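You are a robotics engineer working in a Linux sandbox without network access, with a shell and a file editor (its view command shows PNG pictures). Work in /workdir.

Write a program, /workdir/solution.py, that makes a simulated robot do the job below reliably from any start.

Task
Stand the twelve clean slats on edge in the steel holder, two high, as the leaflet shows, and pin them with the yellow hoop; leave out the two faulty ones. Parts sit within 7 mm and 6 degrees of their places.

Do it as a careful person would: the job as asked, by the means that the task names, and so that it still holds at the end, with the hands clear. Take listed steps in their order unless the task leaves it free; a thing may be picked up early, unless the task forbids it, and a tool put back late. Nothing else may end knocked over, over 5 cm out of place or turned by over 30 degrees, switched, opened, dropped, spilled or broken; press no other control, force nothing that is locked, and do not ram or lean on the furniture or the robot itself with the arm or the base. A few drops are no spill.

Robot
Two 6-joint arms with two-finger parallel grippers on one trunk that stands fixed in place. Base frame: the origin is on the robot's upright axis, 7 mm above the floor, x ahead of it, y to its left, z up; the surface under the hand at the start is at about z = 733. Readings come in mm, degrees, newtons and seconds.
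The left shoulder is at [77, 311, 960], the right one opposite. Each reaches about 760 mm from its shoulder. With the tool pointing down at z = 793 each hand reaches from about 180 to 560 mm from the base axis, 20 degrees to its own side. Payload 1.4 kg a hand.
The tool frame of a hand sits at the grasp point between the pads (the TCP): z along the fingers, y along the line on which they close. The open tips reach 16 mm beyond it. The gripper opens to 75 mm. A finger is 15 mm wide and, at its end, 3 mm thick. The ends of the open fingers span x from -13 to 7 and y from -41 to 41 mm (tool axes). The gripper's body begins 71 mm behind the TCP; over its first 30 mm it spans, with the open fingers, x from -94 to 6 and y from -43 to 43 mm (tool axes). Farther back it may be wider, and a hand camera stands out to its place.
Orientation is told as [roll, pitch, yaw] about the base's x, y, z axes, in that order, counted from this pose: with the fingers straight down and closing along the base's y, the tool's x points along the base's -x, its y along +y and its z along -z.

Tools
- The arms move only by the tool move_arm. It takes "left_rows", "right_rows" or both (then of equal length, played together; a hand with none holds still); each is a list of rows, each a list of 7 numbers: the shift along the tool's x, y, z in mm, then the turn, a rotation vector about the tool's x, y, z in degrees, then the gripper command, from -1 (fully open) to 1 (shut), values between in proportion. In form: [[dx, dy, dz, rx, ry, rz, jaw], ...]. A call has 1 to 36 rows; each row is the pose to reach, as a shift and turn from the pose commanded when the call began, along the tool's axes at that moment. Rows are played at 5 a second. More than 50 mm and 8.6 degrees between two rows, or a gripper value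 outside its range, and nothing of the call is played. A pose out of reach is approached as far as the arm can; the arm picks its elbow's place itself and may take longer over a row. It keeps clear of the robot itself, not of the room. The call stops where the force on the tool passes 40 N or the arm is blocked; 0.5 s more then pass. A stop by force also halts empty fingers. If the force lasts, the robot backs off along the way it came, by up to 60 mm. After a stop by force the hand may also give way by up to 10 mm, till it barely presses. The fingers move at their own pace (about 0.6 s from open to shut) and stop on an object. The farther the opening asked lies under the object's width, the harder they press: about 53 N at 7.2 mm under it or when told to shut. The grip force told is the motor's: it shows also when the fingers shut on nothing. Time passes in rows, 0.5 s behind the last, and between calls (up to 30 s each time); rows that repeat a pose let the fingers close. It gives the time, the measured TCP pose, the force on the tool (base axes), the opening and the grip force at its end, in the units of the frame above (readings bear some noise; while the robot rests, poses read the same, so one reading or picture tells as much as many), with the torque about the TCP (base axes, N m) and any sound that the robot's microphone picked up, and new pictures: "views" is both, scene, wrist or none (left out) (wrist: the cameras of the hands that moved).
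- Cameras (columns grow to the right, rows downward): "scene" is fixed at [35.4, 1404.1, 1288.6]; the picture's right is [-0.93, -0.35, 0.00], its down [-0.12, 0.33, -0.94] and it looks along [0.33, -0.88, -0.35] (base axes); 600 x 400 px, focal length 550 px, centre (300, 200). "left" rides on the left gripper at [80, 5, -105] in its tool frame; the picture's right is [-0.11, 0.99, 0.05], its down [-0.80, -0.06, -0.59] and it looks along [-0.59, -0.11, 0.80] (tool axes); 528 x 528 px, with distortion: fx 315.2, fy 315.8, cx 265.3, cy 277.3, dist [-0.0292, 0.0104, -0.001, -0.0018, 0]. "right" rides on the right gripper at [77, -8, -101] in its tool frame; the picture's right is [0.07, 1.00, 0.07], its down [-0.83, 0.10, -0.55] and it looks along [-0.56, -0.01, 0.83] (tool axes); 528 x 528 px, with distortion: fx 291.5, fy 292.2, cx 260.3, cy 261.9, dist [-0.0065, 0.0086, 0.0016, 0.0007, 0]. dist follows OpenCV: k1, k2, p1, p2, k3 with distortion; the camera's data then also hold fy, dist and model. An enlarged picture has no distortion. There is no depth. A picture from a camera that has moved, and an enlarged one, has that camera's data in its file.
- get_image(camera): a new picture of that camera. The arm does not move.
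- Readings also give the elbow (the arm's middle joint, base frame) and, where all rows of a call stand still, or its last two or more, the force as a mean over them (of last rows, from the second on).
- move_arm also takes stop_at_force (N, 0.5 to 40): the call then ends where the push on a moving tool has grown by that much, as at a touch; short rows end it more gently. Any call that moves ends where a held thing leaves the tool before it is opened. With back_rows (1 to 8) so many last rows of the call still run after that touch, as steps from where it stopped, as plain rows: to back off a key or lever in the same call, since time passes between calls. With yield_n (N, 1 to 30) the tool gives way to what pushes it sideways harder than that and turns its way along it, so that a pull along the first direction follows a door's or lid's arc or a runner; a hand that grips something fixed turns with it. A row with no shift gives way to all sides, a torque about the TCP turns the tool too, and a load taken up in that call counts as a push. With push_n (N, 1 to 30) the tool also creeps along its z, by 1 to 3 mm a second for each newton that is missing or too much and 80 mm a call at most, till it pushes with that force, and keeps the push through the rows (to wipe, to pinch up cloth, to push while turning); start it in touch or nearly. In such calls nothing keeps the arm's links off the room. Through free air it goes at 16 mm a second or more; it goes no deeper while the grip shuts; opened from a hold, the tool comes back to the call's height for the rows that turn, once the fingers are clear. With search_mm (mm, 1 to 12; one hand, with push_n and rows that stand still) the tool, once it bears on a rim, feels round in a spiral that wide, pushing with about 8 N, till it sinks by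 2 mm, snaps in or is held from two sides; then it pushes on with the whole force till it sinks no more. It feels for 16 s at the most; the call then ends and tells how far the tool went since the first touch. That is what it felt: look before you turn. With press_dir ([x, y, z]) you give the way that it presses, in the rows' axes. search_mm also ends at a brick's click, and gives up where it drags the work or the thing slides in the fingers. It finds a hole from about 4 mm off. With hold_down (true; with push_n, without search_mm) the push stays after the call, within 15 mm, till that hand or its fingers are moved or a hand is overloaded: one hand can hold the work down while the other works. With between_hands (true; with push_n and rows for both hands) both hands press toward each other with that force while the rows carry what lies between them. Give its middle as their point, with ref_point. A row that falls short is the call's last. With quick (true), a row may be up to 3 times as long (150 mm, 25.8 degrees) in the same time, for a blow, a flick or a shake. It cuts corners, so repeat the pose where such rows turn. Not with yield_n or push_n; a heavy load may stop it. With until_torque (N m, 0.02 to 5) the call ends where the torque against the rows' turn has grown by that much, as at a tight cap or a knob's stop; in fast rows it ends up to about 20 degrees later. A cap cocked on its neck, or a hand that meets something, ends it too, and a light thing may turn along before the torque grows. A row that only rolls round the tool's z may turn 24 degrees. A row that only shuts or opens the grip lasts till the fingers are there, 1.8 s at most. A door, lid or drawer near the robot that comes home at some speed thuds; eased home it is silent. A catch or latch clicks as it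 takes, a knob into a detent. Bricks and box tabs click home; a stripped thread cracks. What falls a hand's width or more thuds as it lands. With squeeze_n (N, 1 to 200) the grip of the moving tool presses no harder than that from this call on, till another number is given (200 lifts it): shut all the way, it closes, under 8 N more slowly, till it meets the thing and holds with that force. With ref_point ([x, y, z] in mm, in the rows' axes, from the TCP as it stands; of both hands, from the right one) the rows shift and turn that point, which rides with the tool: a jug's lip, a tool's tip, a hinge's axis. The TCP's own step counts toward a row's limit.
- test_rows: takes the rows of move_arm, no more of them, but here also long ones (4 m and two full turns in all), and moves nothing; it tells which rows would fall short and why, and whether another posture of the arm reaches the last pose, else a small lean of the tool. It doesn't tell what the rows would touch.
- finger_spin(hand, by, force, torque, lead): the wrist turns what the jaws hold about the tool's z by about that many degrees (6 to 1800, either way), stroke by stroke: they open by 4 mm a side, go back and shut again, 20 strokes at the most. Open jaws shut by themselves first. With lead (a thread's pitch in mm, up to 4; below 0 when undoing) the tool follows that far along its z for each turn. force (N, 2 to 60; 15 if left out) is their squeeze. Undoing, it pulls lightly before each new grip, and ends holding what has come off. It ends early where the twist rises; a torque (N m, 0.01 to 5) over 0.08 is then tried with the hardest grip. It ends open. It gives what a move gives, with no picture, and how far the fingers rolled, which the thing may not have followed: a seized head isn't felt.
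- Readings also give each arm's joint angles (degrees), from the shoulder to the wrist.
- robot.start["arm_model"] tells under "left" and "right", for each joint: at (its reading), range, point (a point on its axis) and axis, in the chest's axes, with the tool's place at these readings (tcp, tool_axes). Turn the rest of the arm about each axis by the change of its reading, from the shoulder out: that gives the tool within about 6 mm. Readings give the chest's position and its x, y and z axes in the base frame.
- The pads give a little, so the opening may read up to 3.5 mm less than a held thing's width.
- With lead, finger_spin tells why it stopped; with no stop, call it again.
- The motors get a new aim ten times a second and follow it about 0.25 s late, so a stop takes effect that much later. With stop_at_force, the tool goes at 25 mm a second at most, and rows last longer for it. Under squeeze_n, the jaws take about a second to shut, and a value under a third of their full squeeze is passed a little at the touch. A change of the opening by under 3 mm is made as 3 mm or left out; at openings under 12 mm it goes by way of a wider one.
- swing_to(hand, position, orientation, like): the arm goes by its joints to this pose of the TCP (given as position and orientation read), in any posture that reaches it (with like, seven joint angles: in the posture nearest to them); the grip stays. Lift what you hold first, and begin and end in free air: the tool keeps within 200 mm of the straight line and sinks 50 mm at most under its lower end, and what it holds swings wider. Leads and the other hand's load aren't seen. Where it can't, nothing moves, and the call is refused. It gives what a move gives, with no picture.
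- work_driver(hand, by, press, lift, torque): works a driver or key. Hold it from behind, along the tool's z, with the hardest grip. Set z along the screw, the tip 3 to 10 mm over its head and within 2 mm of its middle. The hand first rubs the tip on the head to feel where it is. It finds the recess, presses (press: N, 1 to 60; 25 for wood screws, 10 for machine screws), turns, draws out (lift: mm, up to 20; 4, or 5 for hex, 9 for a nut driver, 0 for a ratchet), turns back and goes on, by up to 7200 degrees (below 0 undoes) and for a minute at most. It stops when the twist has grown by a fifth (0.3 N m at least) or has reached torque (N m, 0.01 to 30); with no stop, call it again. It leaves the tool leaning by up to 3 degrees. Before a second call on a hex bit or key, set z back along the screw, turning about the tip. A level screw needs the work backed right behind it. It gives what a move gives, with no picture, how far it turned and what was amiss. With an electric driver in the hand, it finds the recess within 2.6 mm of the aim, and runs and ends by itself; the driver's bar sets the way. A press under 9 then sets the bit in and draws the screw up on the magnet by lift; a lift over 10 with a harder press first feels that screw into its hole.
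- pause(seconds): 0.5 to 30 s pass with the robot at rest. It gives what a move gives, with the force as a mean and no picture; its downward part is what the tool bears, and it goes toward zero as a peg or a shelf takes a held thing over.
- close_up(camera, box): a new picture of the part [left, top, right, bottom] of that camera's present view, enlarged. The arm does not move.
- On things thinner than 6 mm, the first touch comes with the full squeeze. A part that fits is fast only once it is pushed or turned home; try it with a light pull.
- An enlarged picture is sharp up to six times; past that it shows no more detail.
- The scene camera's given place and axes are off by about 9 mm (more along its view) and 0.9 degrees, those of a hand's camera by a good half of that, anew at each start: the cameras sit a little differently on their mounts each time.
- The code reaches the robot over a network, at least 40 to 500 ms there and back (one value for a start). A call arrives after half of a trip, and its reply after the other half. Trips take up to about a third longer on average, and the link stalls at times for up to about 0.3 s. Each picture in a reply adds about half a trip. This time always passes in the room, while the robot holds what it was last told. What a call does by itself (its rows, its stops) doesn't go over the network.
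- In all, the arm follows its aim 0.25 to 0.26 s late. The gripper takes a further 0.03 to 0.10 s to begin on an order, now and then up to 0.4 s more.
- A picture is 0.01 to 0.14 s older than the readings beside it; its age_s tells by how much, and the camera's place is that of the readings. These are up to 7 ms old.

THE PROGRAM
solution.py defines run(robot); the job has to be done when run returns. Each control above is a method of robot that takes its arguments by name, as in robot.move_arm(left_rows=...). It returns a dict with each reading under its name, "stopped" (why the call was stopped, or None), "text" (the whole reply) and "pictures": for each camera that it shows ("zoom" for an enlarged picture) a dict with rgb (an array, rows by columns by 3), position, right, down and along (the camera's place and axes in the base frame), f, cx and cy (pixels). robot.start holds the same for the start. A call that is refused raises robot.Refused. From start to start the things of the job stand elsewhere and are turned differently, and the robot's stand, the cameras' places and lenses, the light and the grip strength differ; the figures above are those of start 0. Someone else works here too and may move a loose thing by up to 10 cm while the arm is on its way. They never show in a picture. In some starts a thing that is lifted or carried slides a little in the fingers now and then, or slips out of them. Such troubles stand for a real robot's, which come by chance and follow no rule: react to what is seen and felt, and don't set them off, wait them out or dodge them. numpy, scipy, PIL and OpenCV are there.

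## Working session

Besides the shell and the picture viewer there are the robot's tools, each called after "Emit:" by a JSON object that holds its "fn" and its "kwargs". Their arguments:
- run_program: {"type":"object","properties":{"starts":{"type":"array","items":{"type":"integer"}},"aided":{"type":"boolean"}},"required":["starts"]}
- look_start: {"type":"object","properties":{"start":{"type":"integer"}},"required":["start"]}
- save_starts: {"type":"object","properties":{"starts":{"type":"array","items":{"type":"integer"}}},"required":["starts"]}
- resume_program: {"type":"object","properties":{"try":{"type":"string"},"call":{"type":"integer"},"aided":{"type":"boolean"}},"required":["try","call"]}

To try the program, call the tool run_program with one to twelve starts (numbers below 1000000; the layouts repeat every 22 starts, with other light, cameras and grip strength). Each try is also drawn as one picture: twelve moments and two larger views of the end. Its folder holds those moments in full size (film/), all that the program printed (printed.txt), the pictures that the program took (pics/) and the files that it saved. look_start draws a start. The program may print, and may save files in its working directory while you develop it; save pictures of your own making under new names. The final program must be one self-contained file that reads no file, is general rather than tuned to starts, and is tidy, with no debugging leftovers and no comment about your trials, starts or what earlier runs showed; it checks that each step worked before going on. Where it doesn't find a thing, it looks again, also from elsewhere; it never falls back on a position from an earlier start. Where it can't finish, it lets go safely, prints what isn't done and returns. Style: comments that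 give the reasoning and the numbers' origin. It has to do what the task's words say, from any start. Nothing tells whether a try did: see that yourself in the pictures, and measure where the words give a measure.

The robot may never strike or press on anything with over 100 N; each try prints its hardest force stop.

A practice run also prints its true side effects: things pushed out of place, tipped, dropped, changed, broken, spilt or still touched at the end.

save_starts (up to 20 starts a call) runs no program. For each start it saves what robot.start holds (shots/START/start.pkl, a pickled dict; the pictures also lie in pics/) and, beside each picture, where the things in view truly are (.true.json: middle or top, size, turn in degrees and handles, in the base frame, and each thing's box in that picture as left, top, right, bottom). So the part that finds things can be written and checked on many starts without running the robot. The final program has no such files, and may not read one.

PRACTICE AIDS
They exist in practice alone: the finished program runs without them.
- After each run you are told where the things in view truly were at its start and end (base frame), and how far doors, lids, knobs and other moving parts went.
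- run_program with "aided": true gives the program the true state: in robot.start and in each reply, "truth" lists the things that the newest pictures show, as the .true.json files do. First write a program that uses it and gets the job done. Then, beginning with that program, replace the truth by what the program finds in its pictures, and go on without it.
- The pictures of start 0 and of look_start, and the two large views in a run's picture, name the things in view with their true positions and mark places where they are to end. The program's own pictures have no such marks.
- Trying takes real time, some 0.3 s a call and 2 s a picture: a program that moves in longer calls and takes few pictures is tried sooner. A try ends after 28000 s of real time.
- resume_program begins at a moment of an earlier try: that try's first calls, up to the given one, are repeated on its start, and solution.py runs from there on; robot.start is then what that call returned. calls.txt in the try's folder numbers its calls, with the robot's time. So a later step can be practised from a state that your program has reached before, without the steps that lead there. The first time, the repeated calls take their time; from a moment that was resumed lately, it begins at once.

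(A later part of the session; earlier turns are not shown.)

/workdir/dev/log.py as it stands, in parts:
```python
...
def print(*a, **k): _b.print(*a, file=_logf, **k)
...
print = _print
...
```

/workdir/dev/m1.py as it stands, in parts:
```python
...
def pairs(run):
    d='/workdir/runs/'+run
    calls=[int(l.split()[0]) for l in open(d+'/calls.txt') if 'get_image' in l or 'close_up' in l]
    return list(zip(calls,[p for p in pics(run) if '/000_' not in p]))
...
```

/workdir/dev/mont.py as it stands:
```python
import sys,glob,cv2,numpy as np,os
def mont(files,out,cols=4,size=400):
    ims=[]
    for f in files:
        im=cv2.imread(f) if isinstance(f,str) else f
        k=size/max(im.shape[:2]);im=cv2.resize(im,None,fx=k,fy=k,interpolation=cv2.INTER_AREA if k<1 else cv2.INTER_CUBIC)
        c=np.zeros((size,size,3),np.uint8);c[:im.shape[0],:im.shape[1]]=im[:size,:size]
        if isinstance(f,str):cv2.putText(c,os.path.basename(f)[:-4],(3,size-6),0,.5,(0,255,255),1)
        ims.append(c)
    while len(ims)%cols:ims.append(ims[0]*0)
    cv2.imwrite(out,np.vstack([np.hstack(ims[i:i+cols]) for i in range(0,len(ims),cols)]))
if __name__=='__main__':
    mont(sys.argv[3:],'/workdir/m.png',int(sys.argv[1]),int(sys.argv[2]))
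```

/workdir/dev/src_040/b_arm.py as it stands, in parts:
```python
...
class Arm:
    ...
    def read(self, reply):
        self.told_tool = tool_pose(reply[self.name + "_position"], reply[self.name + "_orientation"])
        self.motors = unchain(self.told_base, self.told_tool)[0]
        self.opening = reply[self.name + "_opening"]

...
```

View /workdir/runs/040_start660003/film.png

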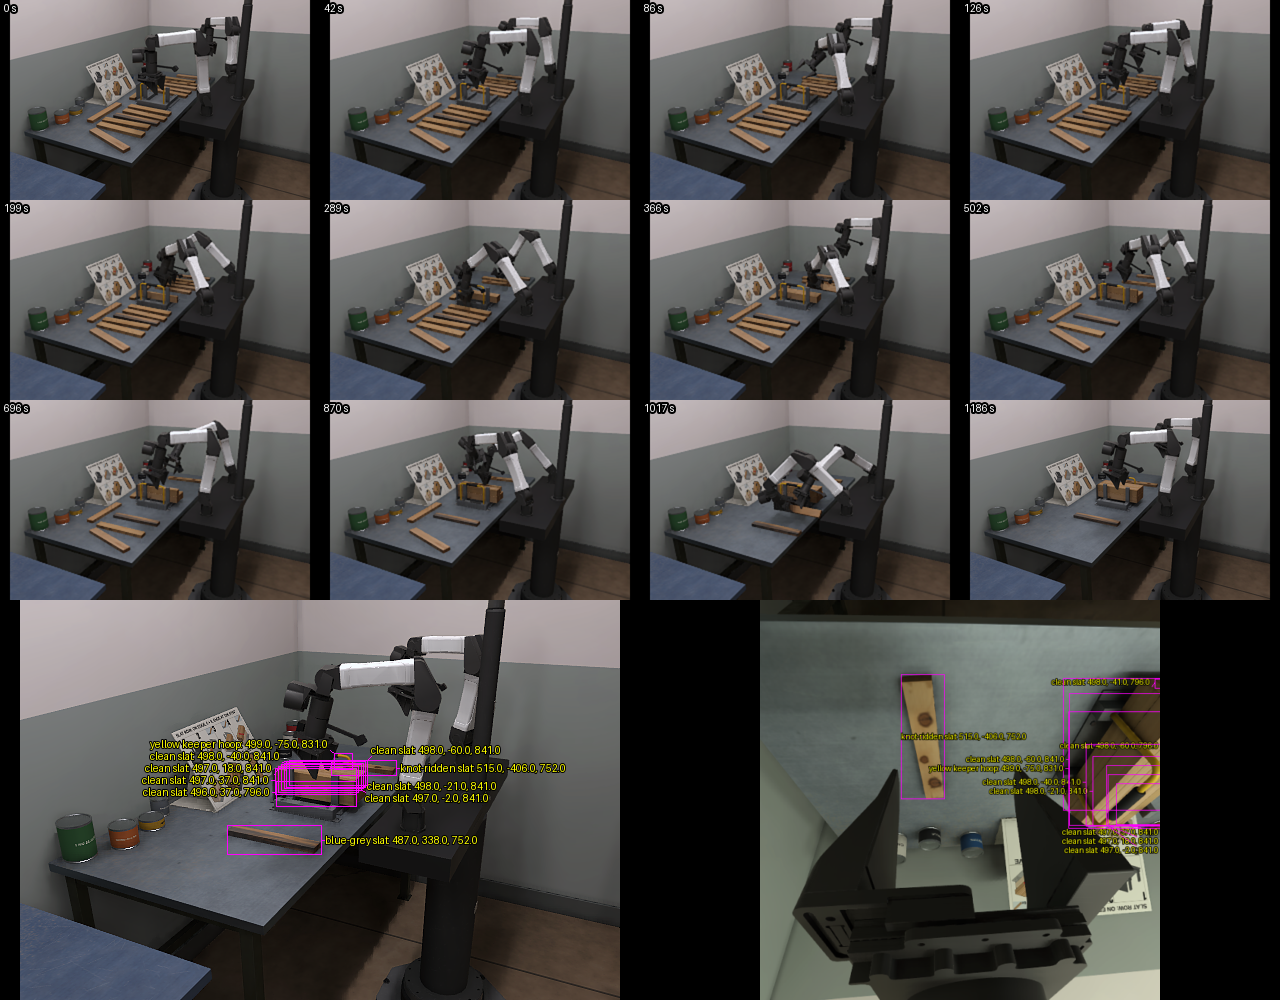

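```bash
cd /workdir && d=runs/040_start660003; sed -n '310,330p' $d/calls.txt | tr '\n' ';'; python3 - <<'EOF'
import sys; sys.path.insert(0,'dev')
from m1 import *
P=pairs('040_start660003')
a=[p for n,p in P if n<=323][-2:];b=[p for n,p in P if n>323 and 'right' in p]
print([(n,p[-14:]) for n,p in P if 300<n<375])
import os
os.system('python3 dev/mont.py 3 560 '+' '.join(a+b[:1]+b[1:4]))
EOF
```

```text
310 579.0 s move_arm;311 581.3 s move_arm;312 581.4 s get_image;313 586.9 s move_arm;314 587.9 s move_arm;315 588.8 s move_arm;316 592.3 s move_arm;317 593.7 s move_arm;318 596.0 s move_arm;319 596.1 s get_image;320 601.5 s move_arm;321 602.5 s move_arm;322 603.6 s move_arm;323 606.4 s move_arm;324 607.2 s swing_to;325 608.9 s move_arm;326 609.7 s swing_to;327 611.7 s move_arm;328 612.8 s move_arm;329 616.5 s move_arm;330 617.3 s move_arm;[(304, '/346_right.png'), (312, '/354_right.png'), (319, '/362_right.png'), (333, '/377_right.png'), (336, 's/380_left.png'), (338, 's/382_left.png'), (340, 's/384_left.png'), (342, 's/386_left.png'), (344, 's/388_left.png'), (346, 's/390_left.png'), (348, 's/392_left.png'), (350, 's/394_left.png'), (352, 's/396_left.png'), (356, '/401_right.png'), (358, '/403_right.png'), (360, '/405_right.png'), (362, '/407_right.png'), (364, '/409_right.png'), (366, '/411_right.png'), (368, '/413_right.png'), (370, '/415_right.png'), (372, '/417_right.png')]
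```

View /workdir/m.png

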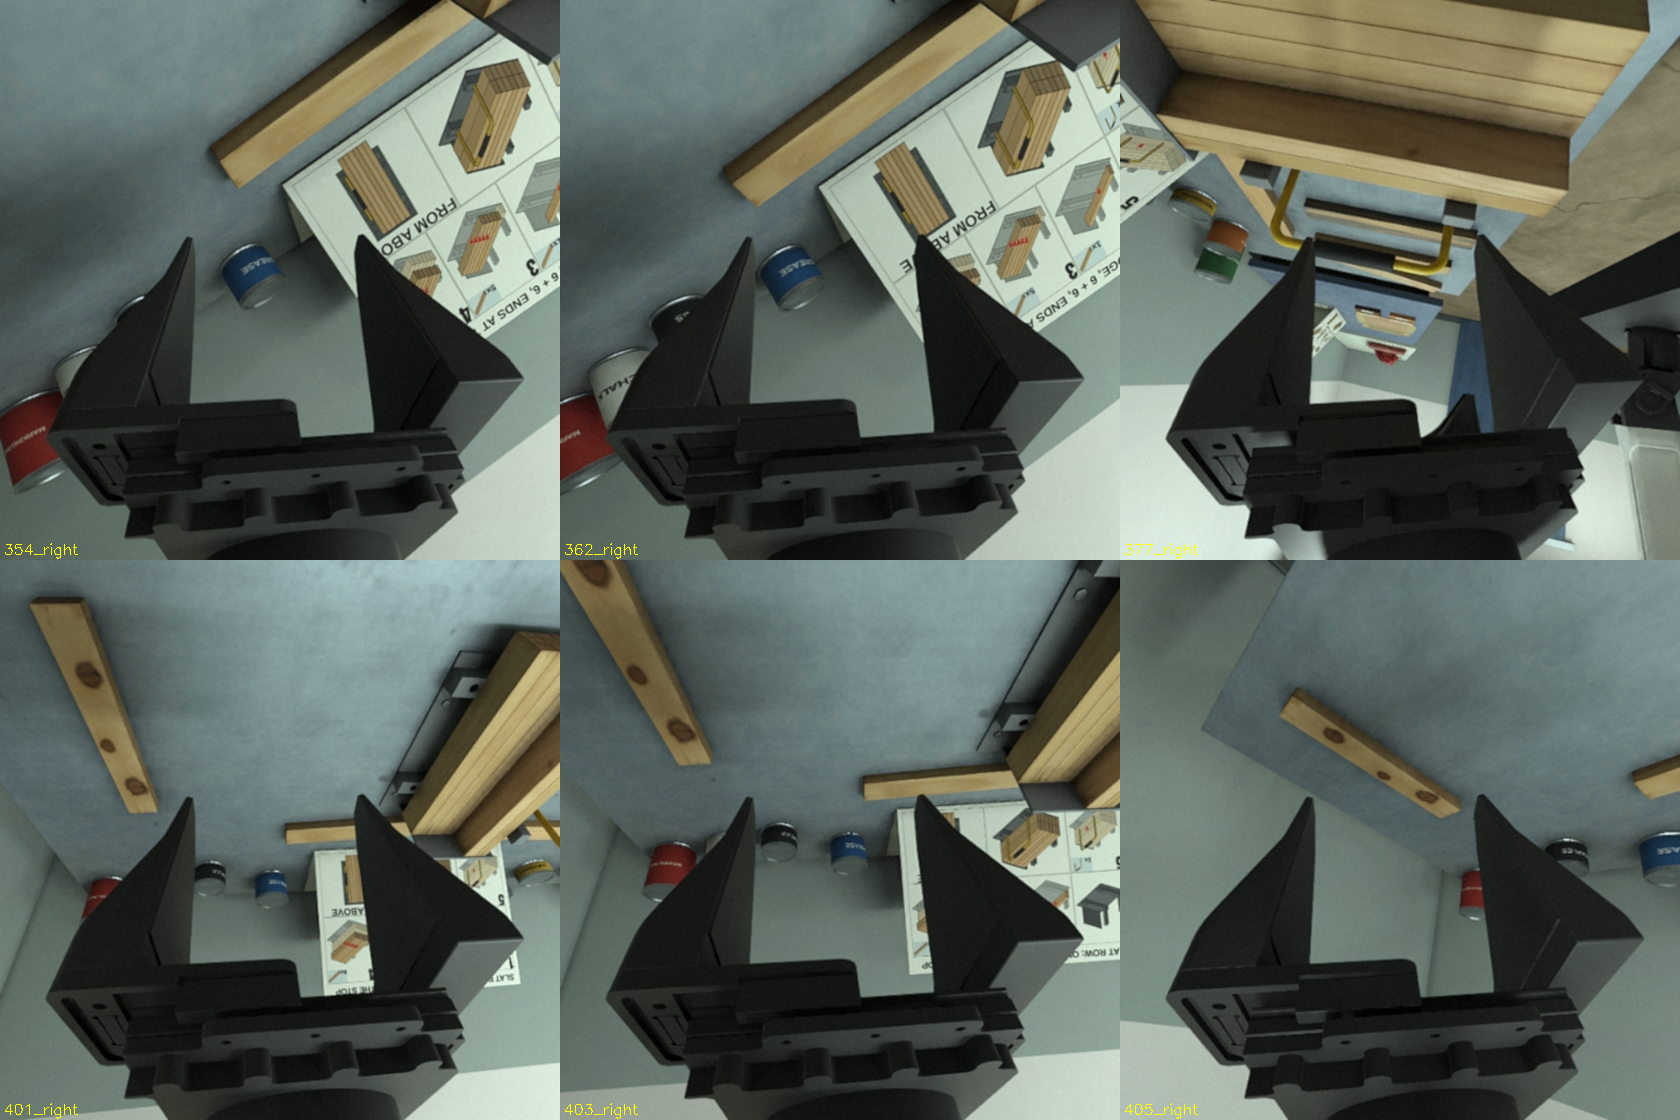

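```bash
cd /workdir && grep -A1 " rake " runs/031_start1125/log.txt | cut -c1-160; cat > solution.py <<'EOF'
def run(robot):
    print(robot.start["text"])
    for c in ("right", "left", "scene"):
        robot.get_image(camera=c)
EOF
```

```text
 302   531 rake right [709.7 -86.6 751.5] -> [ 722.2 -212.   751.5] 9
           update gone [] new [(array([720. , -91.8]), 0.0)] missing 0
 310   551 rake right [720.  -91.8 751.5] -> [ 737.4 -230.7  751.5] 10
           update gone [] new [(array([ 750. , -229.1]), 0.0)] missing 0
 317   570 rake right [ 750.  -229.1  751.5] -> [ 660.8 -202.7  751.5] 9
           update gone [] new [(array([ 648.9, -211.7]), 0.0)] missing 0
--
 448   820 rake left [728.5 335.2 751.5] -> [639.  360.7 751.5] 9
           update gone [] new [(array([631. , 355.9]), 0.0)] missing 0
```

Emit:
{"fn": "resume_program", "kwargs": {"try": "040_start660003", "call": 323}}

```text
start 660003: the program ran to its end; ended at 607 s after 3 calls; force stops 1, the hardest at 40 N; side effects: row knotty was pushed out of place; picture: runs/041_start660003/film.png
truly, at the start (base frame, mm): clean slat middle [482.0, 185.0, 752.0], turned 0.0 degrees; clean slat middle [474.0, 264.0, 752.0], turned -1.0 degrees; clean slat middle [514.0, 415.0, 752.0], turned 5.0 degrees; clean slat middle [501.0, 492.0, 752.0], turned 0.0 degrees; clean slat middle [494.0, 612.0, 752.0], turned 162.0 degrees; clean slat middle [500.0, -164.0, 752.0], turned -5.0 degrees; clean slat middle [502.0, -240.0, 752.0], turned -2.0 degrees; clean slat middle [490.0, -330.0, 752.0], turned 1.0 degrees; clean slat middle [560.0, -489.0, 752.0], turned -1.0 degrees; clean slat middle [470.0, -613.0, 752.0], turned -177.0 degrees; clean slat middle [725.0, 334.0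, 752.0], turned -91.0 degrees; clean slat middle [706.0, -87.0, 752.0], turned 96.0 degrees; yellow keeper hoop middle [496.0, 116.0, 830.0], turned -89.0 degrees; blue-grey slat middle [489.0, 340.0, 752.0], turned 2.0 degrees; knot-ridden slat middle [516.0, -405.0, 752.0], turned 4.0 degrees
truly, at the end (base frame, mm): clean slat middle [498.0, -21.0, 796.0], turned 1.0 degrees; clean slat middle [498.0, -41.0, 796.0], turned 1.0 degrees; clean slat middle [498.0, -60.0, 796.0], turned 1.0 degrees; clean slat middle [501.0, 492.0, 752.0], turned 0.0 degrees; clean slat middle [494.0, 612.0, 752.0], turned 162.0 degrees; clean slat middle [496.0, 37.0, 796.0], turned 1.0 degrees; clean slat middle [497.0, 37.0, 841.0], turned 1.0 degrees; clean slat middle [497.0, 17.0, 841.0], turned -179.0 degrees; clean slat middle [725.0, 334.0, 752.0], turned -91.0 degrees; clean slat middle [720.0, -112.0, 752.0], turned 97.0 degrees; yellow keeper hoop middle [496.0, 116.0, 830.0], turned -89.0 degrees; grease tin middle [929.0, -274.0, 774.0], turned -122.0 degrees; staples tin middle [884.0, -415.0, 768.0], turned -147.0 degrees; knot-ridden slat middle [514.0, -525.0, 752.0], turned 4.0 degrees; chalk tin middle [915.0, -529.0, 783.0], turned -100.0 degrees; blue-grey slat middle [489.0, 340.0, 752.0], turned 2.0 degrees
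time: 606.4
left_position: [298.9, 379.9, 1018.4]
left_orientation: [1.1, -15.4, -2.2]
left_wrist_force: [0.6, -0.2, 0.0]
left_wrist_torque: [-0.02, -0.01, 0.02]
left_opening: 22.8
left_finger_force: 0.1
left_joint angles: [-18.0, -8.4, 0.0, 102.9, 70.7, 85.7, -19.5]
left_elbow: [42.1, 294.0, 1220.8]
right_position: [714.4, -276.6, 755.6]
right_orientation: [-1.7, -41.8, 2.0]
right_wrist_force: [3.3, 0.6, 0.3]
right_wrist_torque: [-0.01, -0.05, -0.02]
right_opening: 0.0
right_finger_force: 0.1
right_joint angles: [2.5, 79.2, 0.0, 34.9, 24.1, 92.0, 0.4]
right_elbow: [339.0, -287.9, 1009.2]
right joints allow a turn about the tool's z of: [120.0, -120.0]
chest position: [0.0, -0.2, 960.2]
chest axes: [[1.0, 0.0, 0.0], [0.0, 1.0, 0.0], [0.0, 0.0, 1.0]]
stops so far: 1, the hardest at 40 N
stopped in row 11 (right hand): the force on the tool passed its limit at 40 N (the readings are from after the stop); the commanded pose is now the measured one
```

```bash
cd /workdir && cp dev/final_040.py solution.py && ls runs/041*/pics | tr '\n' ' '; python3 dev/mont.py 3 600 $(ls runs/041*/pics/*.png | tail -3)
```

```text
368_right.json 368_right.png 369_left.json 369_left.png 370_scene.json 370_scene.png 
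```

View /workdir/m.png

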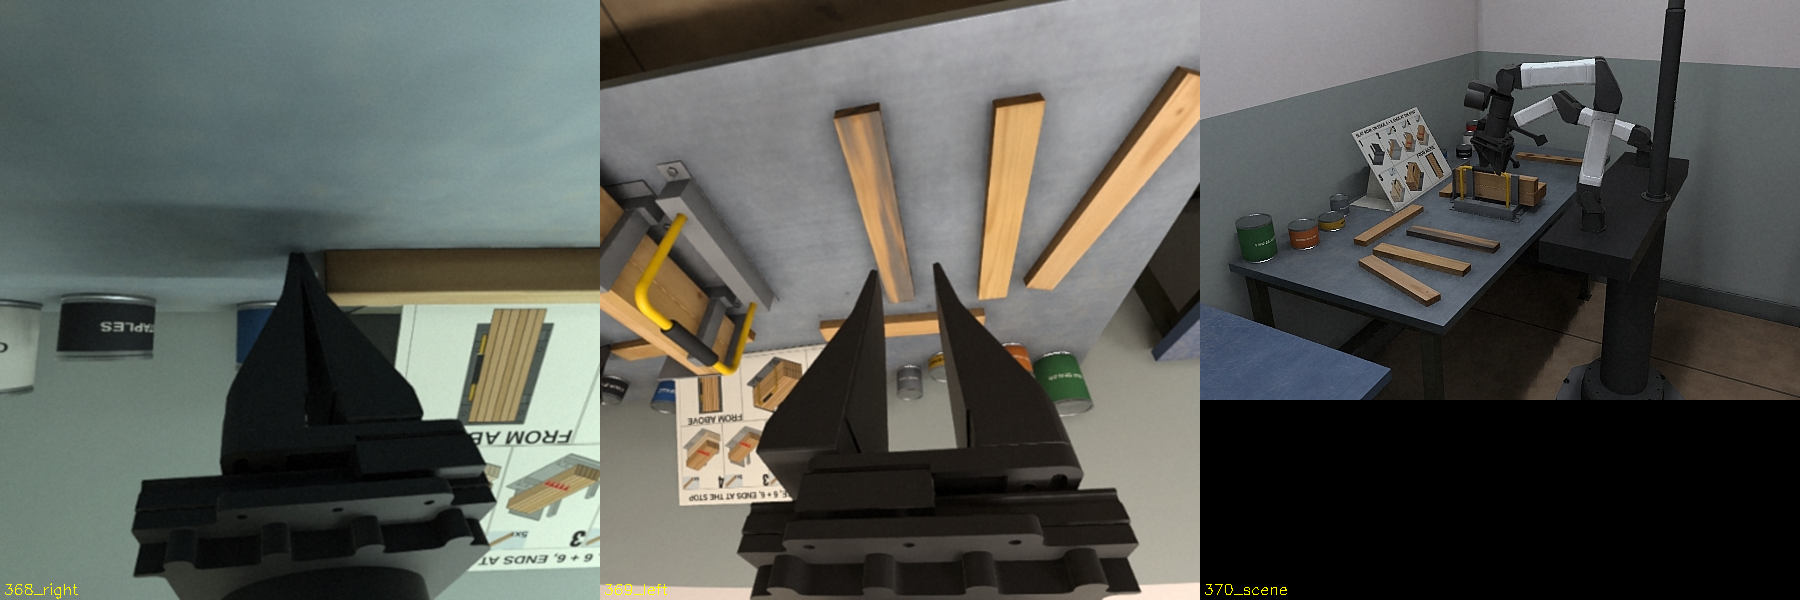

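```bash
cd /workdir && cat > dev/m3.py <<'EOF'
import sys,glob,re,numpy as np
vec=lambda s:[float(x) for x in re.findall(r'-?\d+\.?\d*',s)]
n=0
for f in sorted(sum([glob.glob(f'/workdir/runs/{p}/log.txt') for p in sys.argv[1:]],[])):
    L=open(f).read().split('\n');run=f.split('/')[-2]
    for i,l in enumerate(L):
        if ' rake ' in l:
            v=vec(l[l.index('['):]);a,b=np.array(v[:2]),np.array(v[3:5]);n+=1
            u=next((x for x in L[i+1:i+6] if 'update' in x),'new []');w=vec(u[u.index('new'):])
            c=np.array(w[:2]) if len(w)>2 else a*np.nan
            if not np.linalg.norm(c-b)<20: print(run,int(run.split('start')[1])%22,l.split()[0],l.split()[3],a.round(),(b-a).round(),(c-a).round(),v[6])
print(n)
EOF
python3 dev/m3.py '027_*' '031_*' '039_*'
```

```text
027_start105 17 357 left [697. 219.] [-43.  69.] [-62.  61.] 7.0
027_start108 20 296 right [ 763. -267.] [-94.  40.] [-119.   34.] 10.0
031_start1125 3 302 right [710. -87.] [  12. -125.] [10. -5.] 9.0
031_start1126 4 493 left [757. 354.] [-98.  31.] [-123.   29.] 10.0
039_start2200 0 384 left [706. 284.] [-79.  24.] [-102.   15.] 8.0
68
```

```bash
cd /workdir && md5sum solution.py dev/final_040.py && wc solution.py && ls -d runs/040_* && grep -nE "open\(|pickle|imwrite|np\.load|np\.save|truth" solution.py | head
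```

```text
b38a1047684d0cc67b4be9c580245433  solution.py
b38a1047684d0cc67b4be9c580245433  dev/final_040.py
  2133  14505 115548 solution.py
runs/040_start110014
runs/040_start220018
runs/040_start330020
runs/040_start440001
runs/040_start440021
runs/040_start550002
runs/040_start660003
runs/040_start731905
runs/040_start770004
runs/040_start880006
runs/040_start918273
runs/040_start990007
```

```bash
cd /workdir && sed -n 1,420p solution.py
```

```text
"""Stand twelve slats on edge in the steel holder, two high, and pin them with the hoop.

The leaflet's order: a slat at the posts, five beside it, six on top, all with their ends at the
stop; then the hoop into the holes beside the row.

1. Survey. The hand cameras photograph the bench. One fit to the slats' edges gives the things'
   places and the errors of the arms' readings. The slats' colour tells the two faulty ones.
2. Slats. Each is picked up, handed to the other hand on edge, measured in the fingers, stood in
   the holder, looked at and pushed home. One that lies too far off is raked nearer first.
3. Hoop. One hand carries it while the other's camera measures its legs against the holes.

A step that fails raises Trouble: the hands are emptied, everything is looked at again, and the
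job goes on from what is seen.
"""
from contextlib import suppress
from copy import copy

import cv2
import numpy as np
from numpy.linalg import inv, norm
from scipy import ndimage
from scipy.spatial.transform import Rotation

DEG = np.pi / 180
X, Y, Z = 0, 1, 2
CHANCE = np.random.default_rng(0)


# ---------------------------------------------------------------------------
# Poses are 4 x 4 matrices in mm; most helpers also take stacks of them.
# ---------------------------------------------------------------------------

def shift(x=0.0, y=0.0, z=0.0):
    xyz = np.stack(np.broadcast_arrays(x, y, z), -1)
    pose = np.zeros(xyz.shape[:-1] + (4, 4)) + np.eye(4)
    pose[..., :3, 3] = xyz
    return pose


def turn(axis, angle):
    pose = np.zeros(np.shape(angle) + (4, 4)) + np.eye(4)
    i, j = (axis + 1) % 3, (axis + 2) % 3
    pose[..., i, i] = pose[..., j, j] = np.cos(angle)
    pose[..., j, i] = np.sin(angle)
    pose[..., i, j] = -np.sin(angle)
    return pose


def to_pose(step):
    """The pose of a step [dx, dy, dz, rotation vector]."""
    step = np.asarray(step, float)
    pose = shift(*step.T[:3])
    pose[..., :3, :3] = Rotation.from_rotvec(step[..., 3:]).as_matrix()
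    return pose


def to_step(pose):
    return np.concatenate([pose[..., :3, 3], Rotation.from_matrix(pose[..., :3, :3]).as_rotvec()], -1)


def apply(pose, points):
    """Points given in the frame `pose`, told in the frame that `pose` is given in."""
    points = np.asarray(points, float)
    if points.ndim == 1:
        return pose[..., :3, :3] @ points + pose[..., :3, 3]
    return points @ np.swapaxes(pose[..., :3, :3], -1, -2) + pose[..., None, :3, 3]


def unit(vectors):
    return vectors / (norm(vectors, axis=-1, keepdims=True) + 1e-12)


def grid(*axes):
    """All combinations of the given values, one flat array for each axis."""
    return [a.ravel() for a in np.meshgrid(*[np.asarray(a, float) for a in axes], indexing="ij")]


def spread(mm, degrees):
    """Six sizes for the parts of a step, from one or three of each kind."""
    return np.r_[np.ones(3) * mm, np.ones(3) * np.multiply(degrees, DEG)]


DOWN = np.diag([-1.0, 1.0, -1.0, 1.0])      # the tool at roll = pitch = yaw = 0


def tool_pose(position, orientation):
    roll, pitch, yaw = np.multiply(orientation, DEG)
    return shift(*position) @ turn(Z, yaw) @ turn(Y, pitch) @ turn(X, roll) @ DOWN


class Trouble(Exception):
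    """A step didn't work; the text says what was seen or felt."""


class NoWay(Trouble):
    """No move was found, and none was made."""


class Crowded(Trouble):
    """The robot cut a move short to keep its arms apart."""


# ---------------------------------------------------------------------------
# The arms
# ---------------------------------------------------------------------------

# robot.start["arm_model"], turned back to "upper arm upright, the rest straight ahead":
# the step to each joint from the one before, and its axis.
LINKS = [((0, 0, 0), Z), ((20, 0, 41), Y), ((0, 0, 264), Y), ((245, 0, 60), Y), ((74, 0, 0), Z), ((0, 0, 0), X)]
WRIST_TO_TOOL = shift(166.3, 0, -44) @ turn(Y, 90 * DEG)
LIMITS = np.array([[-148, -88, -88, -88, -88, -118], [148, 118, 85, 88, 88, 118]]) * DEG
STRAIGHT = -np.arctan2(245, 60)             # the elbow's angle with the arm stretched

# How this type of arm yields, from comparing readings with camera poses. Gravity's torque is
# reckoned from rough link masses (link, kg, centre); only its shape matters.
MASSES = [(1, 1.3, (0, 0, 130)), (2, 1.0, (125, 0, 55)), (3, 0.45, (60, 0, 35)), (4, 0.4, (0, 0, 0)),
          (5, 0.7, (85, 0, 0))]
FLEX = np.array([0, 0.04, 0.04, 0.26, 0.44, 0]) * DEG               # bending for each N m
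WEIGHT_PLAY = np.array([0, 0, 0, 0.16, 0.13, 0]) * DEG              # gear play that weight takes up
DRAG_PLAY = np.array([0.16, 0.04, 0.02, 0.02, 0.05, 0.05]) * DEG    # gear play that motion takes up
FRICTION = np.array([0.22, 0.52, 0.48, 0.38, 0.33, 0.33]) * DEG     # a motor trails its aim by this
MOST_BIAS = np.array([1.5, 1.5, 1.5, 3, 3, 3]) * DEG                # and rests off it by no more than this
STIFFNESS = np.array([80, 80, 80, 12, 12, 12]) * 1e3                # of the motors, N mm / rad


def chain(base, q):
    """The frames of the six links and of the tool."""
    frames, pose = [], base
    for i, (step, axis) in enumerate(LINKS):
        pose = pose @ shift(*step) @ turn(axis, q[..., i])
        frames.append(pose)
    return frames + [pose @ WRIST_TO_TOOL]


def unchain(base, tool):
    """The joint angles (elbow up) of a tool pose, and whether the links span that far."""
    wrist = inv(base) @ tool @ inv(WRIST_TO_TOOL)
    x, y, z = np.moveaxis(wrist[..., :3, 3], -1, 0)
    q1 = np.arctan2(y, x)
    local = turn(Z, -q1) @ wrist
    dip = np.arctan2(-local[..., 2, 0], local[..., 0, 0])
    q5 = np.arcsin(np.clip(local[..., 1, 0], -1, 1))
    q6 = np.arctan2(-local[..., 1, 2], local[..., 1, 1])
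    shoulder, upper, fore, hand = (LINKS[i][0] for i in (1, 2, 3, 4))
    out = np.hypot(x, y) - shoulder[X] - hand[X] * np.cos(dip)
    up = z - shoulder[Z] + hand[X] * np.sin(dip)
    a, b = norm(upper), norm(fore)
    cosine = (out ** 2 + up ** 2 - a * a - b * b) / (2 * a * b)
    bend = np.arccos(np.clip(cosine, -1, 1))
    q2 = np.arctan2(out, up) - np.arctan2(b * np.sin(bend), a + b * np.cos(bend))
    q3 = bend + STRAIGHT
    # Under 20 degrees of bend the elbow's angle swings wildly for a small shift of the tool.
    return np.stack([q1, q2, q3, dip - q2 - q3, q5, q6], -1), bend > 20 * DEG


def joint_steps(frames, point):
    """For each joint, how `point` shifts and the hand turns for a radian of it."""
    axes = np.array([frame[:3, axis] for frame, (_, axis) in zip(frames, LINKS)])
    origins = np.array([frame[:3, 3] for frame in frames[:6]])
    return np.c_[np.cross(axes, point - origins), axes]


class Arm:
    """One arm. `motors` are the angles as read, `q` the links' true angles."""

    def __init__(self, name, start):
        self.name = name
        self.side = 1 if name == "left" else -1
        self.told_base = shift(60, 300 * self.side, 919)
        self.errors = np.zeros((3, 6))      # of the joints' zeros, the arm's foot, the camera's mount
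        self.lag = np.zeros(6)              # where the links stand in DRAG_PLAY
        self.heading = np.zeros(6)          # -1 to 1: the way each joint went last
        self.bias = np.zeros(6)             # the middle of each motor's dead band
        self.whim = 0.0                     # how much chance goes into its choices: some, after a mishap
        self.jaw = -1.0
        self.held = None                    # the thing in the fingers,
        self.in_hand = None                 # and its pose in the tool's frame
        self.read(start)
        self.command, self.anchored = self.told_tool, False
        self.told_mount = inv(self.told_tool) @ camera_pose(start["pictures"][name])

    def read(self, reply):
        self.told_tool = tool_pose(reply[self.name + "_position"], reply[self.name + "_orientation"])
        self.motors = unchain(self.told_base, self.told_tool)[0]
        self.opening = reply[self.name + "_opening"]

    @property
    def base(self):
        return self.told_base @ to_pose(self.errors[1])

    @property
    def mount(self):
        return self.told_mount @ to_pose(self.errors[2])

    @property
    def q(self):
        q = self.motors + self.errors[0]
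        return q + self.sag(q) + self.lag

    @property
    def tool(self):
        return self.tool_at(self.q)

    def tool_at(self, q):
        return chain(self.base, q)[-1]

    def sag(self, q):
        frames = chain(self.told_base, q)
        torque = np.zeros(q.shape)
        for link, mass, centre in MASSES:
            for j in range(1, link + 1):
                lever = apply(frames[link], centre) - frames[j][..., :3, 3]
                moment = np.cross(lever, [0, 0, -9.81e-3 * mass])
                torque[..., j] += (moment * frames[j][..., :3, LINKS[j][1]]).sum(-1)
        return FLEX * torque + WEIGHT_PLAY * np.tanh(torque / 0.1)

    def droop(self, q):
        """How far the motors give way under what the hand holds."""
        if not self.held:
            return np.zeros(6)
        frames = chain(self.base, q)
        lever = joint_steps(frames, apply(frames[-1], self.in_hand[:3, 3]))[:, Z]
        return lever * self.held.weight * self.held.scale ** 3 / STIFFNESS

    def solve(self, tool):
        """The angles for true tool poses, and the degrees left to the nearest joint limit."""
        q, spans = unchain(self.base, tool)
        motors = q - self.errors[0]
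        room = np.minimum(motors - LIMITS[0], LIMITS[1] - motors).min(-1) / DEG
        return q, np.where(spans, room, -90.0)

    def aims(self, path, force):
        """The motors' aims that take the links along `path` and make the tips push with `force`.

        Each aim leads by the joint's friction and play in the way that the joint is going, and by its load.
        """
        lead = np.zeros(path.shape)
        for i, step in enumerate(np.diff(path, axis=0, prepend=[self.q])):
            self.heading = np.clip(self.heading + step / (0.12 * DEG), -1, 1)
            self.lag = np.clip(self.lag - 2 * step, -DRAG_PLAY, DRAG_PLAY)
            lead[i] = self.bias + FRICTION * self.heading - self.lag + self.droop(path[i])
            if force is not None:
                frames = chain(self.base, path[i])
                lead[i] += joint_steps(frames, apply(frames[-1], (0, 0, 10)))[:, :3] @ force / STIFFNESS
        low, high = LIMITS[0] + 0.5 * DEG, LIMITS[1] - 0.5 * DEG
        low[2] = STRAIGHT + 10 * DEG
        return np.clip(path - self.errors[0] - self.sag(path) + lead, low, high)


def pace(paths, mm, degrees):
    """Cut joint paths that run together into equal rows of at most `mm` and `degrees`."""
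    fine = np.linspace(0, 1, 121)
    effort = np.full(len(fine) - 1, 1e-6)

    def at(path, where):
        return np.stack([np.interp(where, np.linspace(0, 1, len(path)), joint) for joint in path.T], -1)

    for arm, path in paths.items():
        tools = arm.tool_at(at(path, fine))
        steps = to_step(inv(tools[:-1]) @ tools[1:])
        effort = np.maximum(effort, norm(steps[:, :3], axis=1) / mm)
        effort = np.maximum(effort, norm(steps[:, 3:], axis=1) / (degrees * DEG))
    effort = np.r_[0, np.cumsum(effort)]
    marks = np.linspace(0, effort[-1], int(np.ceil(effort[-1])) + 1)
    if len(marks) > 3:                      # ease in and out with half rows
        marks = np.r_[0, (marks[1:] + marks[:-1]) / 2, marks[-1]]
    return {arm: at(path, np.interp(marks[1:], effort, fine)) for arm, path in paths.items()}


class Rig:
    """The robot, with moves told as true joint angles or tool poses."""

    def __init__(self, robot):
        self.robot = robot
        self.reply = robot.start
        self.mishaps = Trouble, robot.Refused
        self.arms = self.left, self.right = Arm("left", robot.start), Arm("right", robot.start)

    def other(self, arm):
        return self.right if arm is self.left else self.left

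    def call(self, tool, **arguments):
        self.reply = getattr(self.robot, tool)(**arguments)
        for arm in self.arms:
            arm.read(self.reply)
        return self.reply

    def anchor(self, arm):
        """Rows count from the commanded pose, which isn't told; swing_to sets it outright."""
        position, orientation, angles = (list(self.reply[f"{arm.name}_{what}"])
                                         for what in ("position", "orientation", "joint angles"))
        arm.command = tool_pose(position, orientation)
        arm.anchored = False                # if refused, the reading is the best guess, a few mm off
        with suppress(self.robot.Refused):
            self.call("swing_to", hand=arm.name, position=position, orientation=orientation, like=angles)
            arm.anchored = True

    def follow(self, paths, mm=36.0, force=None, touching=False):
        """Play joint paths from where the arms stand, `mm` to a row (the limits are 50 mm and
        8.6 degrees; the rest is left for the aims' lead)."""
        for arm in paths:
            if not arm.anchored:
                self.anchor(arm)
        paths = pace({arm: np.vstack([arm.q, path]) for arm, path in paths.items()}, mm, min(5.5, mm / 2))
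        before = {arm: arm.motors for arm in paths}
        aims = {arm: arm.aims(path, force) for arm, path in paths.items()}
        self.play({arm: chain(arm.told_base, aim)[-1] for arm, aim in aims.items()})
        if force is None and not touching:
            for arm, aim in aims.items():
                # A joint that has moved freely rests at the edge of its dead band.
                moved = (arm.motors - before[arm]) * arm.heading > 0.25 * DEG
                middle = aim[-1] - arm.motors - FRICTION * arm.heading - arm.droop(arm.q)
                arm.bias = np.clip(arm.bias + np.where(moved, 0.6, 0.35) * (middle - arm.bias), -MOST_BIAS, MOST_BIAS)

    def play(self, commands):
        """Send commanded tool poses as rows, halving any that are too long."""
        commands = {arm: np.concatenate([[arm.command], poses]) for arm, poses in commands.items()}
        while True:
            steps = {arm: to_step(inv(poses[:-1]) @ poses[1:]) for arm, poses in commands.items()}
            long = np.nonzero(np.any([(norm(s[:, :3], axis=1) > 49) | (norm(s[:, 3:], axis=1) > 8.4 * DEG)
                                      for s in steps.values()], 0))[0]
            if not len(long):
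                break
            commands = {arm: np.insert(poses, long + 1, poses[long] @ to_pose(steps[arm][long] / 2), 0)
                        for arm, poses in commands.items()}
        for first in range(1, max(map(len, commands.values())), 36):
            rows = {}
            for arm, poses in commands.items():
                part = poses[first:first + 36]
                rows[arm.name + "_rows"] = [[*step.tolist(), float(arm.jaw)]
                                            for step in to_step(inv(arm.command) @ part) / spread(1, 1)]
                arm.command = part[-1]
            reply = self.call("move_arm", **rows)
            if reply["stopped"] or "approached as far as" in reply["text"]:
                for arm in self.arms if reply["stopped"] else commands:
                    arm.anchored = False
                if "meet the other arm" in reply["text"] and not reply["stopped"]:
                    raise Crowded("the arms came too near each other")
                raise Trouble(f"a move ended early: {reply['stopped'] or 'out of reach'}")

    def line(self, arm, *tools, mm=20.0, **how):
        """Take the tool straight to a pose, or through several."""
        poses = np.concatenate([start @ to_pose(np.linspace(0, 1, 9)[1:, None] * to_step(inv(start) @ end))
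                                for start, end in zip((arm.tool, *tools), tools)])
        path, room = arm.solve(poses)
        if -90 < room[-1] < -2 or norm(arm.tool_at(path[-1])[:3, 3] - poses[-1, :3, 3]) > 3:
            raise Trouble(f"the {arm.name} hand can't reach {poses[-1, :3, 3].round()}")
        self.follow({arm: path}, mm, **how)

    def settle(self, arm, tool, within=1.5, axes=np.eye(4), tries=6, point=(0, 0, 0)):
        """Correct till a `point` of the tool is `within` mm (one value or three, along `axes`) of its place."""
        for _ in range(tries):
            miss = axes[:3, :3].T @ (apply(arm.tool, point) - apply(tool, point))
            if (abs(miss) < within).all() and norm(to_step(inv(tool) @ arm.tool)[3:]) < 0.8 * DEG:
                return
            self.line(arm, tool)

    def set_jaw(self, arm, opening):
        arm.jaw = np.clip(1 - opening / 37.5, -1, 1)

    def grip(self, arm, opening):
        """Move only the fingers. Three rows cover the half second that they may take to begin."""
        self.set_jaw(arm, opening)
        if arm.anchored:
            with suppress(Trouble):         # an arm that bears on something may be denied its own pose
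                return self.play({arm: np.array([arm.command] * 3)})
        self.anchor(arm)
        self.play({arm: np.array([arm.command] * 3)})

    def look(self, arm, around=None):
        """A picture from the hand's camera, enlarged to the points `around` if there are any."""
        if around is None:
            return View(arm, self.robot.get_image(camera=arm.name)["pictures"][arm.name])
        lens = self.robot.start["pictures"][arm.name]
        local = apply(inv(arm.tool @ arm.mount), around)
        pixels = lens["f"] * local[:, :2] / local[:, 2:] + [lens["cx"], lens["cy"]]
        size = min(lens["rgb"].shape[:2])
        half = np.clip(np.ptp(pixels, axis=0).max() / 2 + 12, size / 10, size / 2)
        middle = np.clip((pixels.min(0) + pixels.max(0)) / 2, half, size - half)
        box = [int(v) for v in (*(middle - half), *(middle + half))]
        return View(arm, self.robot.close_up(camera=arm.name, box=box)["pictures"]["zoom"])


# ---------------------------------------------------------------------------
# Shapes, measured in pictures from several sides. The job's things are told at their nominal
# size; all share one scale, which the survey finds.
# ---------------------------------------------------------------------------

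LENGTH, WIDTH, THICK = 300.0, 45.0, 19.0    # a slat, along its own x, y, z

# The holder's frame: on the bench midway between its two holes, x to the stop, y to the posts.
LEG_X, HOLE_RADIUS, BEARER_Z, POST_Y, STOP_X = 85.0, 6.5, 30.0, 122.7, 153.0
HOLDER_BOXES = [((-118, -22, 0), (158, 149, 7)),                                        # plate
                ((-99, -22, 0), (-71, 149, 30)), ((71, -22, 0), (99, 149, 30)),         # bearers
                ((-97, 123, 0), (-73, 141, 135)), ((73, 123, 0), (97, 141, 135)),       # posts
                ((153, 12, 0), (159, 141, 122))]                                        # stop

# The hoop's frame: in the middle of its black sleeve, x along the bar, z up.
ROD_RADIUS, SLEEVE_RADIUS, LEG_LENGTH, PARKED_Z = 5.0, 9.0, 155.0, 160.0
HOOP_BOXES = [((-90, -9, -9), (90, 9, 9)), ((-90, -5, -155), (-80, 5, 0)), ((80, -5, -155), (90, 5, 0))]
BLOCK_BOX = ((-114, -15, -160), (114, 15, -116))        # what the hoop is parked in

# A finger in the tool's frame: at each z, its least x and its thickness. Its other edge is at x = 7.
TIP_Z = 16.0
FINGER = np.array([(16, -6, 3), (3, -11, 5.5), (-10, -22, 8.5), (-30, -41, 16), (-48, -66, 23), (-58, -94, 24),
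                   (-70, -94, 24)])

# Mixes of red, green and blue that fall off from a thing to what lies beside it.
WOOD = np.array([1.0, 0.0, -0.85])          # wood against the bench, steel or the wall
LIT_WOOD = np.array([1.0, 0.0, -0.3])       # a slat's top against its shaded side
YELLOW = np.array([-0.7, 1.7, -1.0])        # the hoop against wood or anything grey
DARK = np.array([-0.5, -0.5, -0.5])         # a hole against the steel round it


def is_yellow(rgb):
    return (rgb @ YELLOW > 12 + 0.2 * rgb[..., 1]) & (rgb[..., 0] > 0.9 * rgb[..., 1])


def corners(low, high):
    return np.stack(grid(*zip(low, high)), -1)
```

View /workdir/runs/040_start918273/film.png

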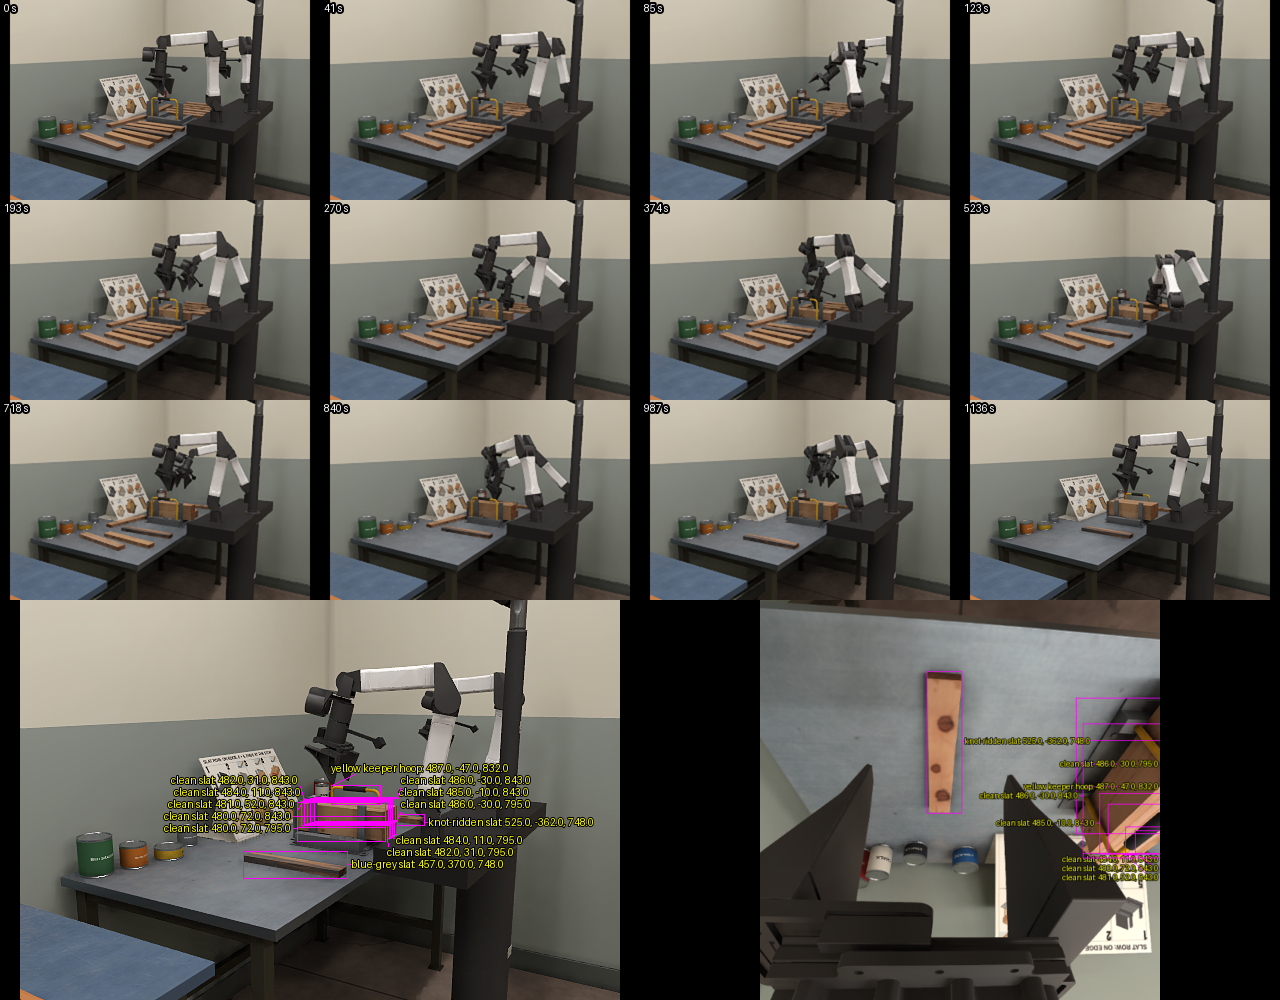

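```bash
cd /workdir && ls runs/040_start918273 && for d in runs/040_*; do echo "== $d  calls: $(wc -l < $d/calls.txt)"; cat $d/printed.txt | head -20; done
```

```text
calls.txt
film
film.png
pics
printed.txt
solution.py
== runs/040_start110014  calls: 465
Done: twelve slats stand in the holder, pinned.
== runs/040_start220018  calls: 526
Done: twelve slats stand in the holder, pinned.
== runs/040_start330020  calls: 493
Done: twelve slats stand in the holder, pinned.
== runs/040_start440001  calls: 503
Done: twelve slats stand in the holder, pinned.
== runs/040_start440021  calls: 529
Done: twelve slats stand in the holder, pinned.
== runs/040_start550002  calls: 480
Done: twelve slats stand in the holder, pinned.
== runs/040_start660003  calls: 611
Mishap: a move ended early: stopped in row 11 (right hand): the force on the tool passed its limit at 40 N (the readings are from after the stop); the commanded pose is now the measured one
Done: twelve slats stand in the holder, pinned.
== runs/040_start731905  calls: 514
Done: twelve slats stand in the holder, pinned.
== runs/040_start770004  calls: 561
Done: twelve slats stand in the holder, pinned.
== runs/040_start880006  calls: 550
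Done: twelve slats stand in the holder, pinned.
== runs/040_start918273  calls: 612
Done: twelve slats stand in the holder, pinned.
== runs/040_start990007  calls: 481
Done: twelve slats stand in the holder, pinned.
```

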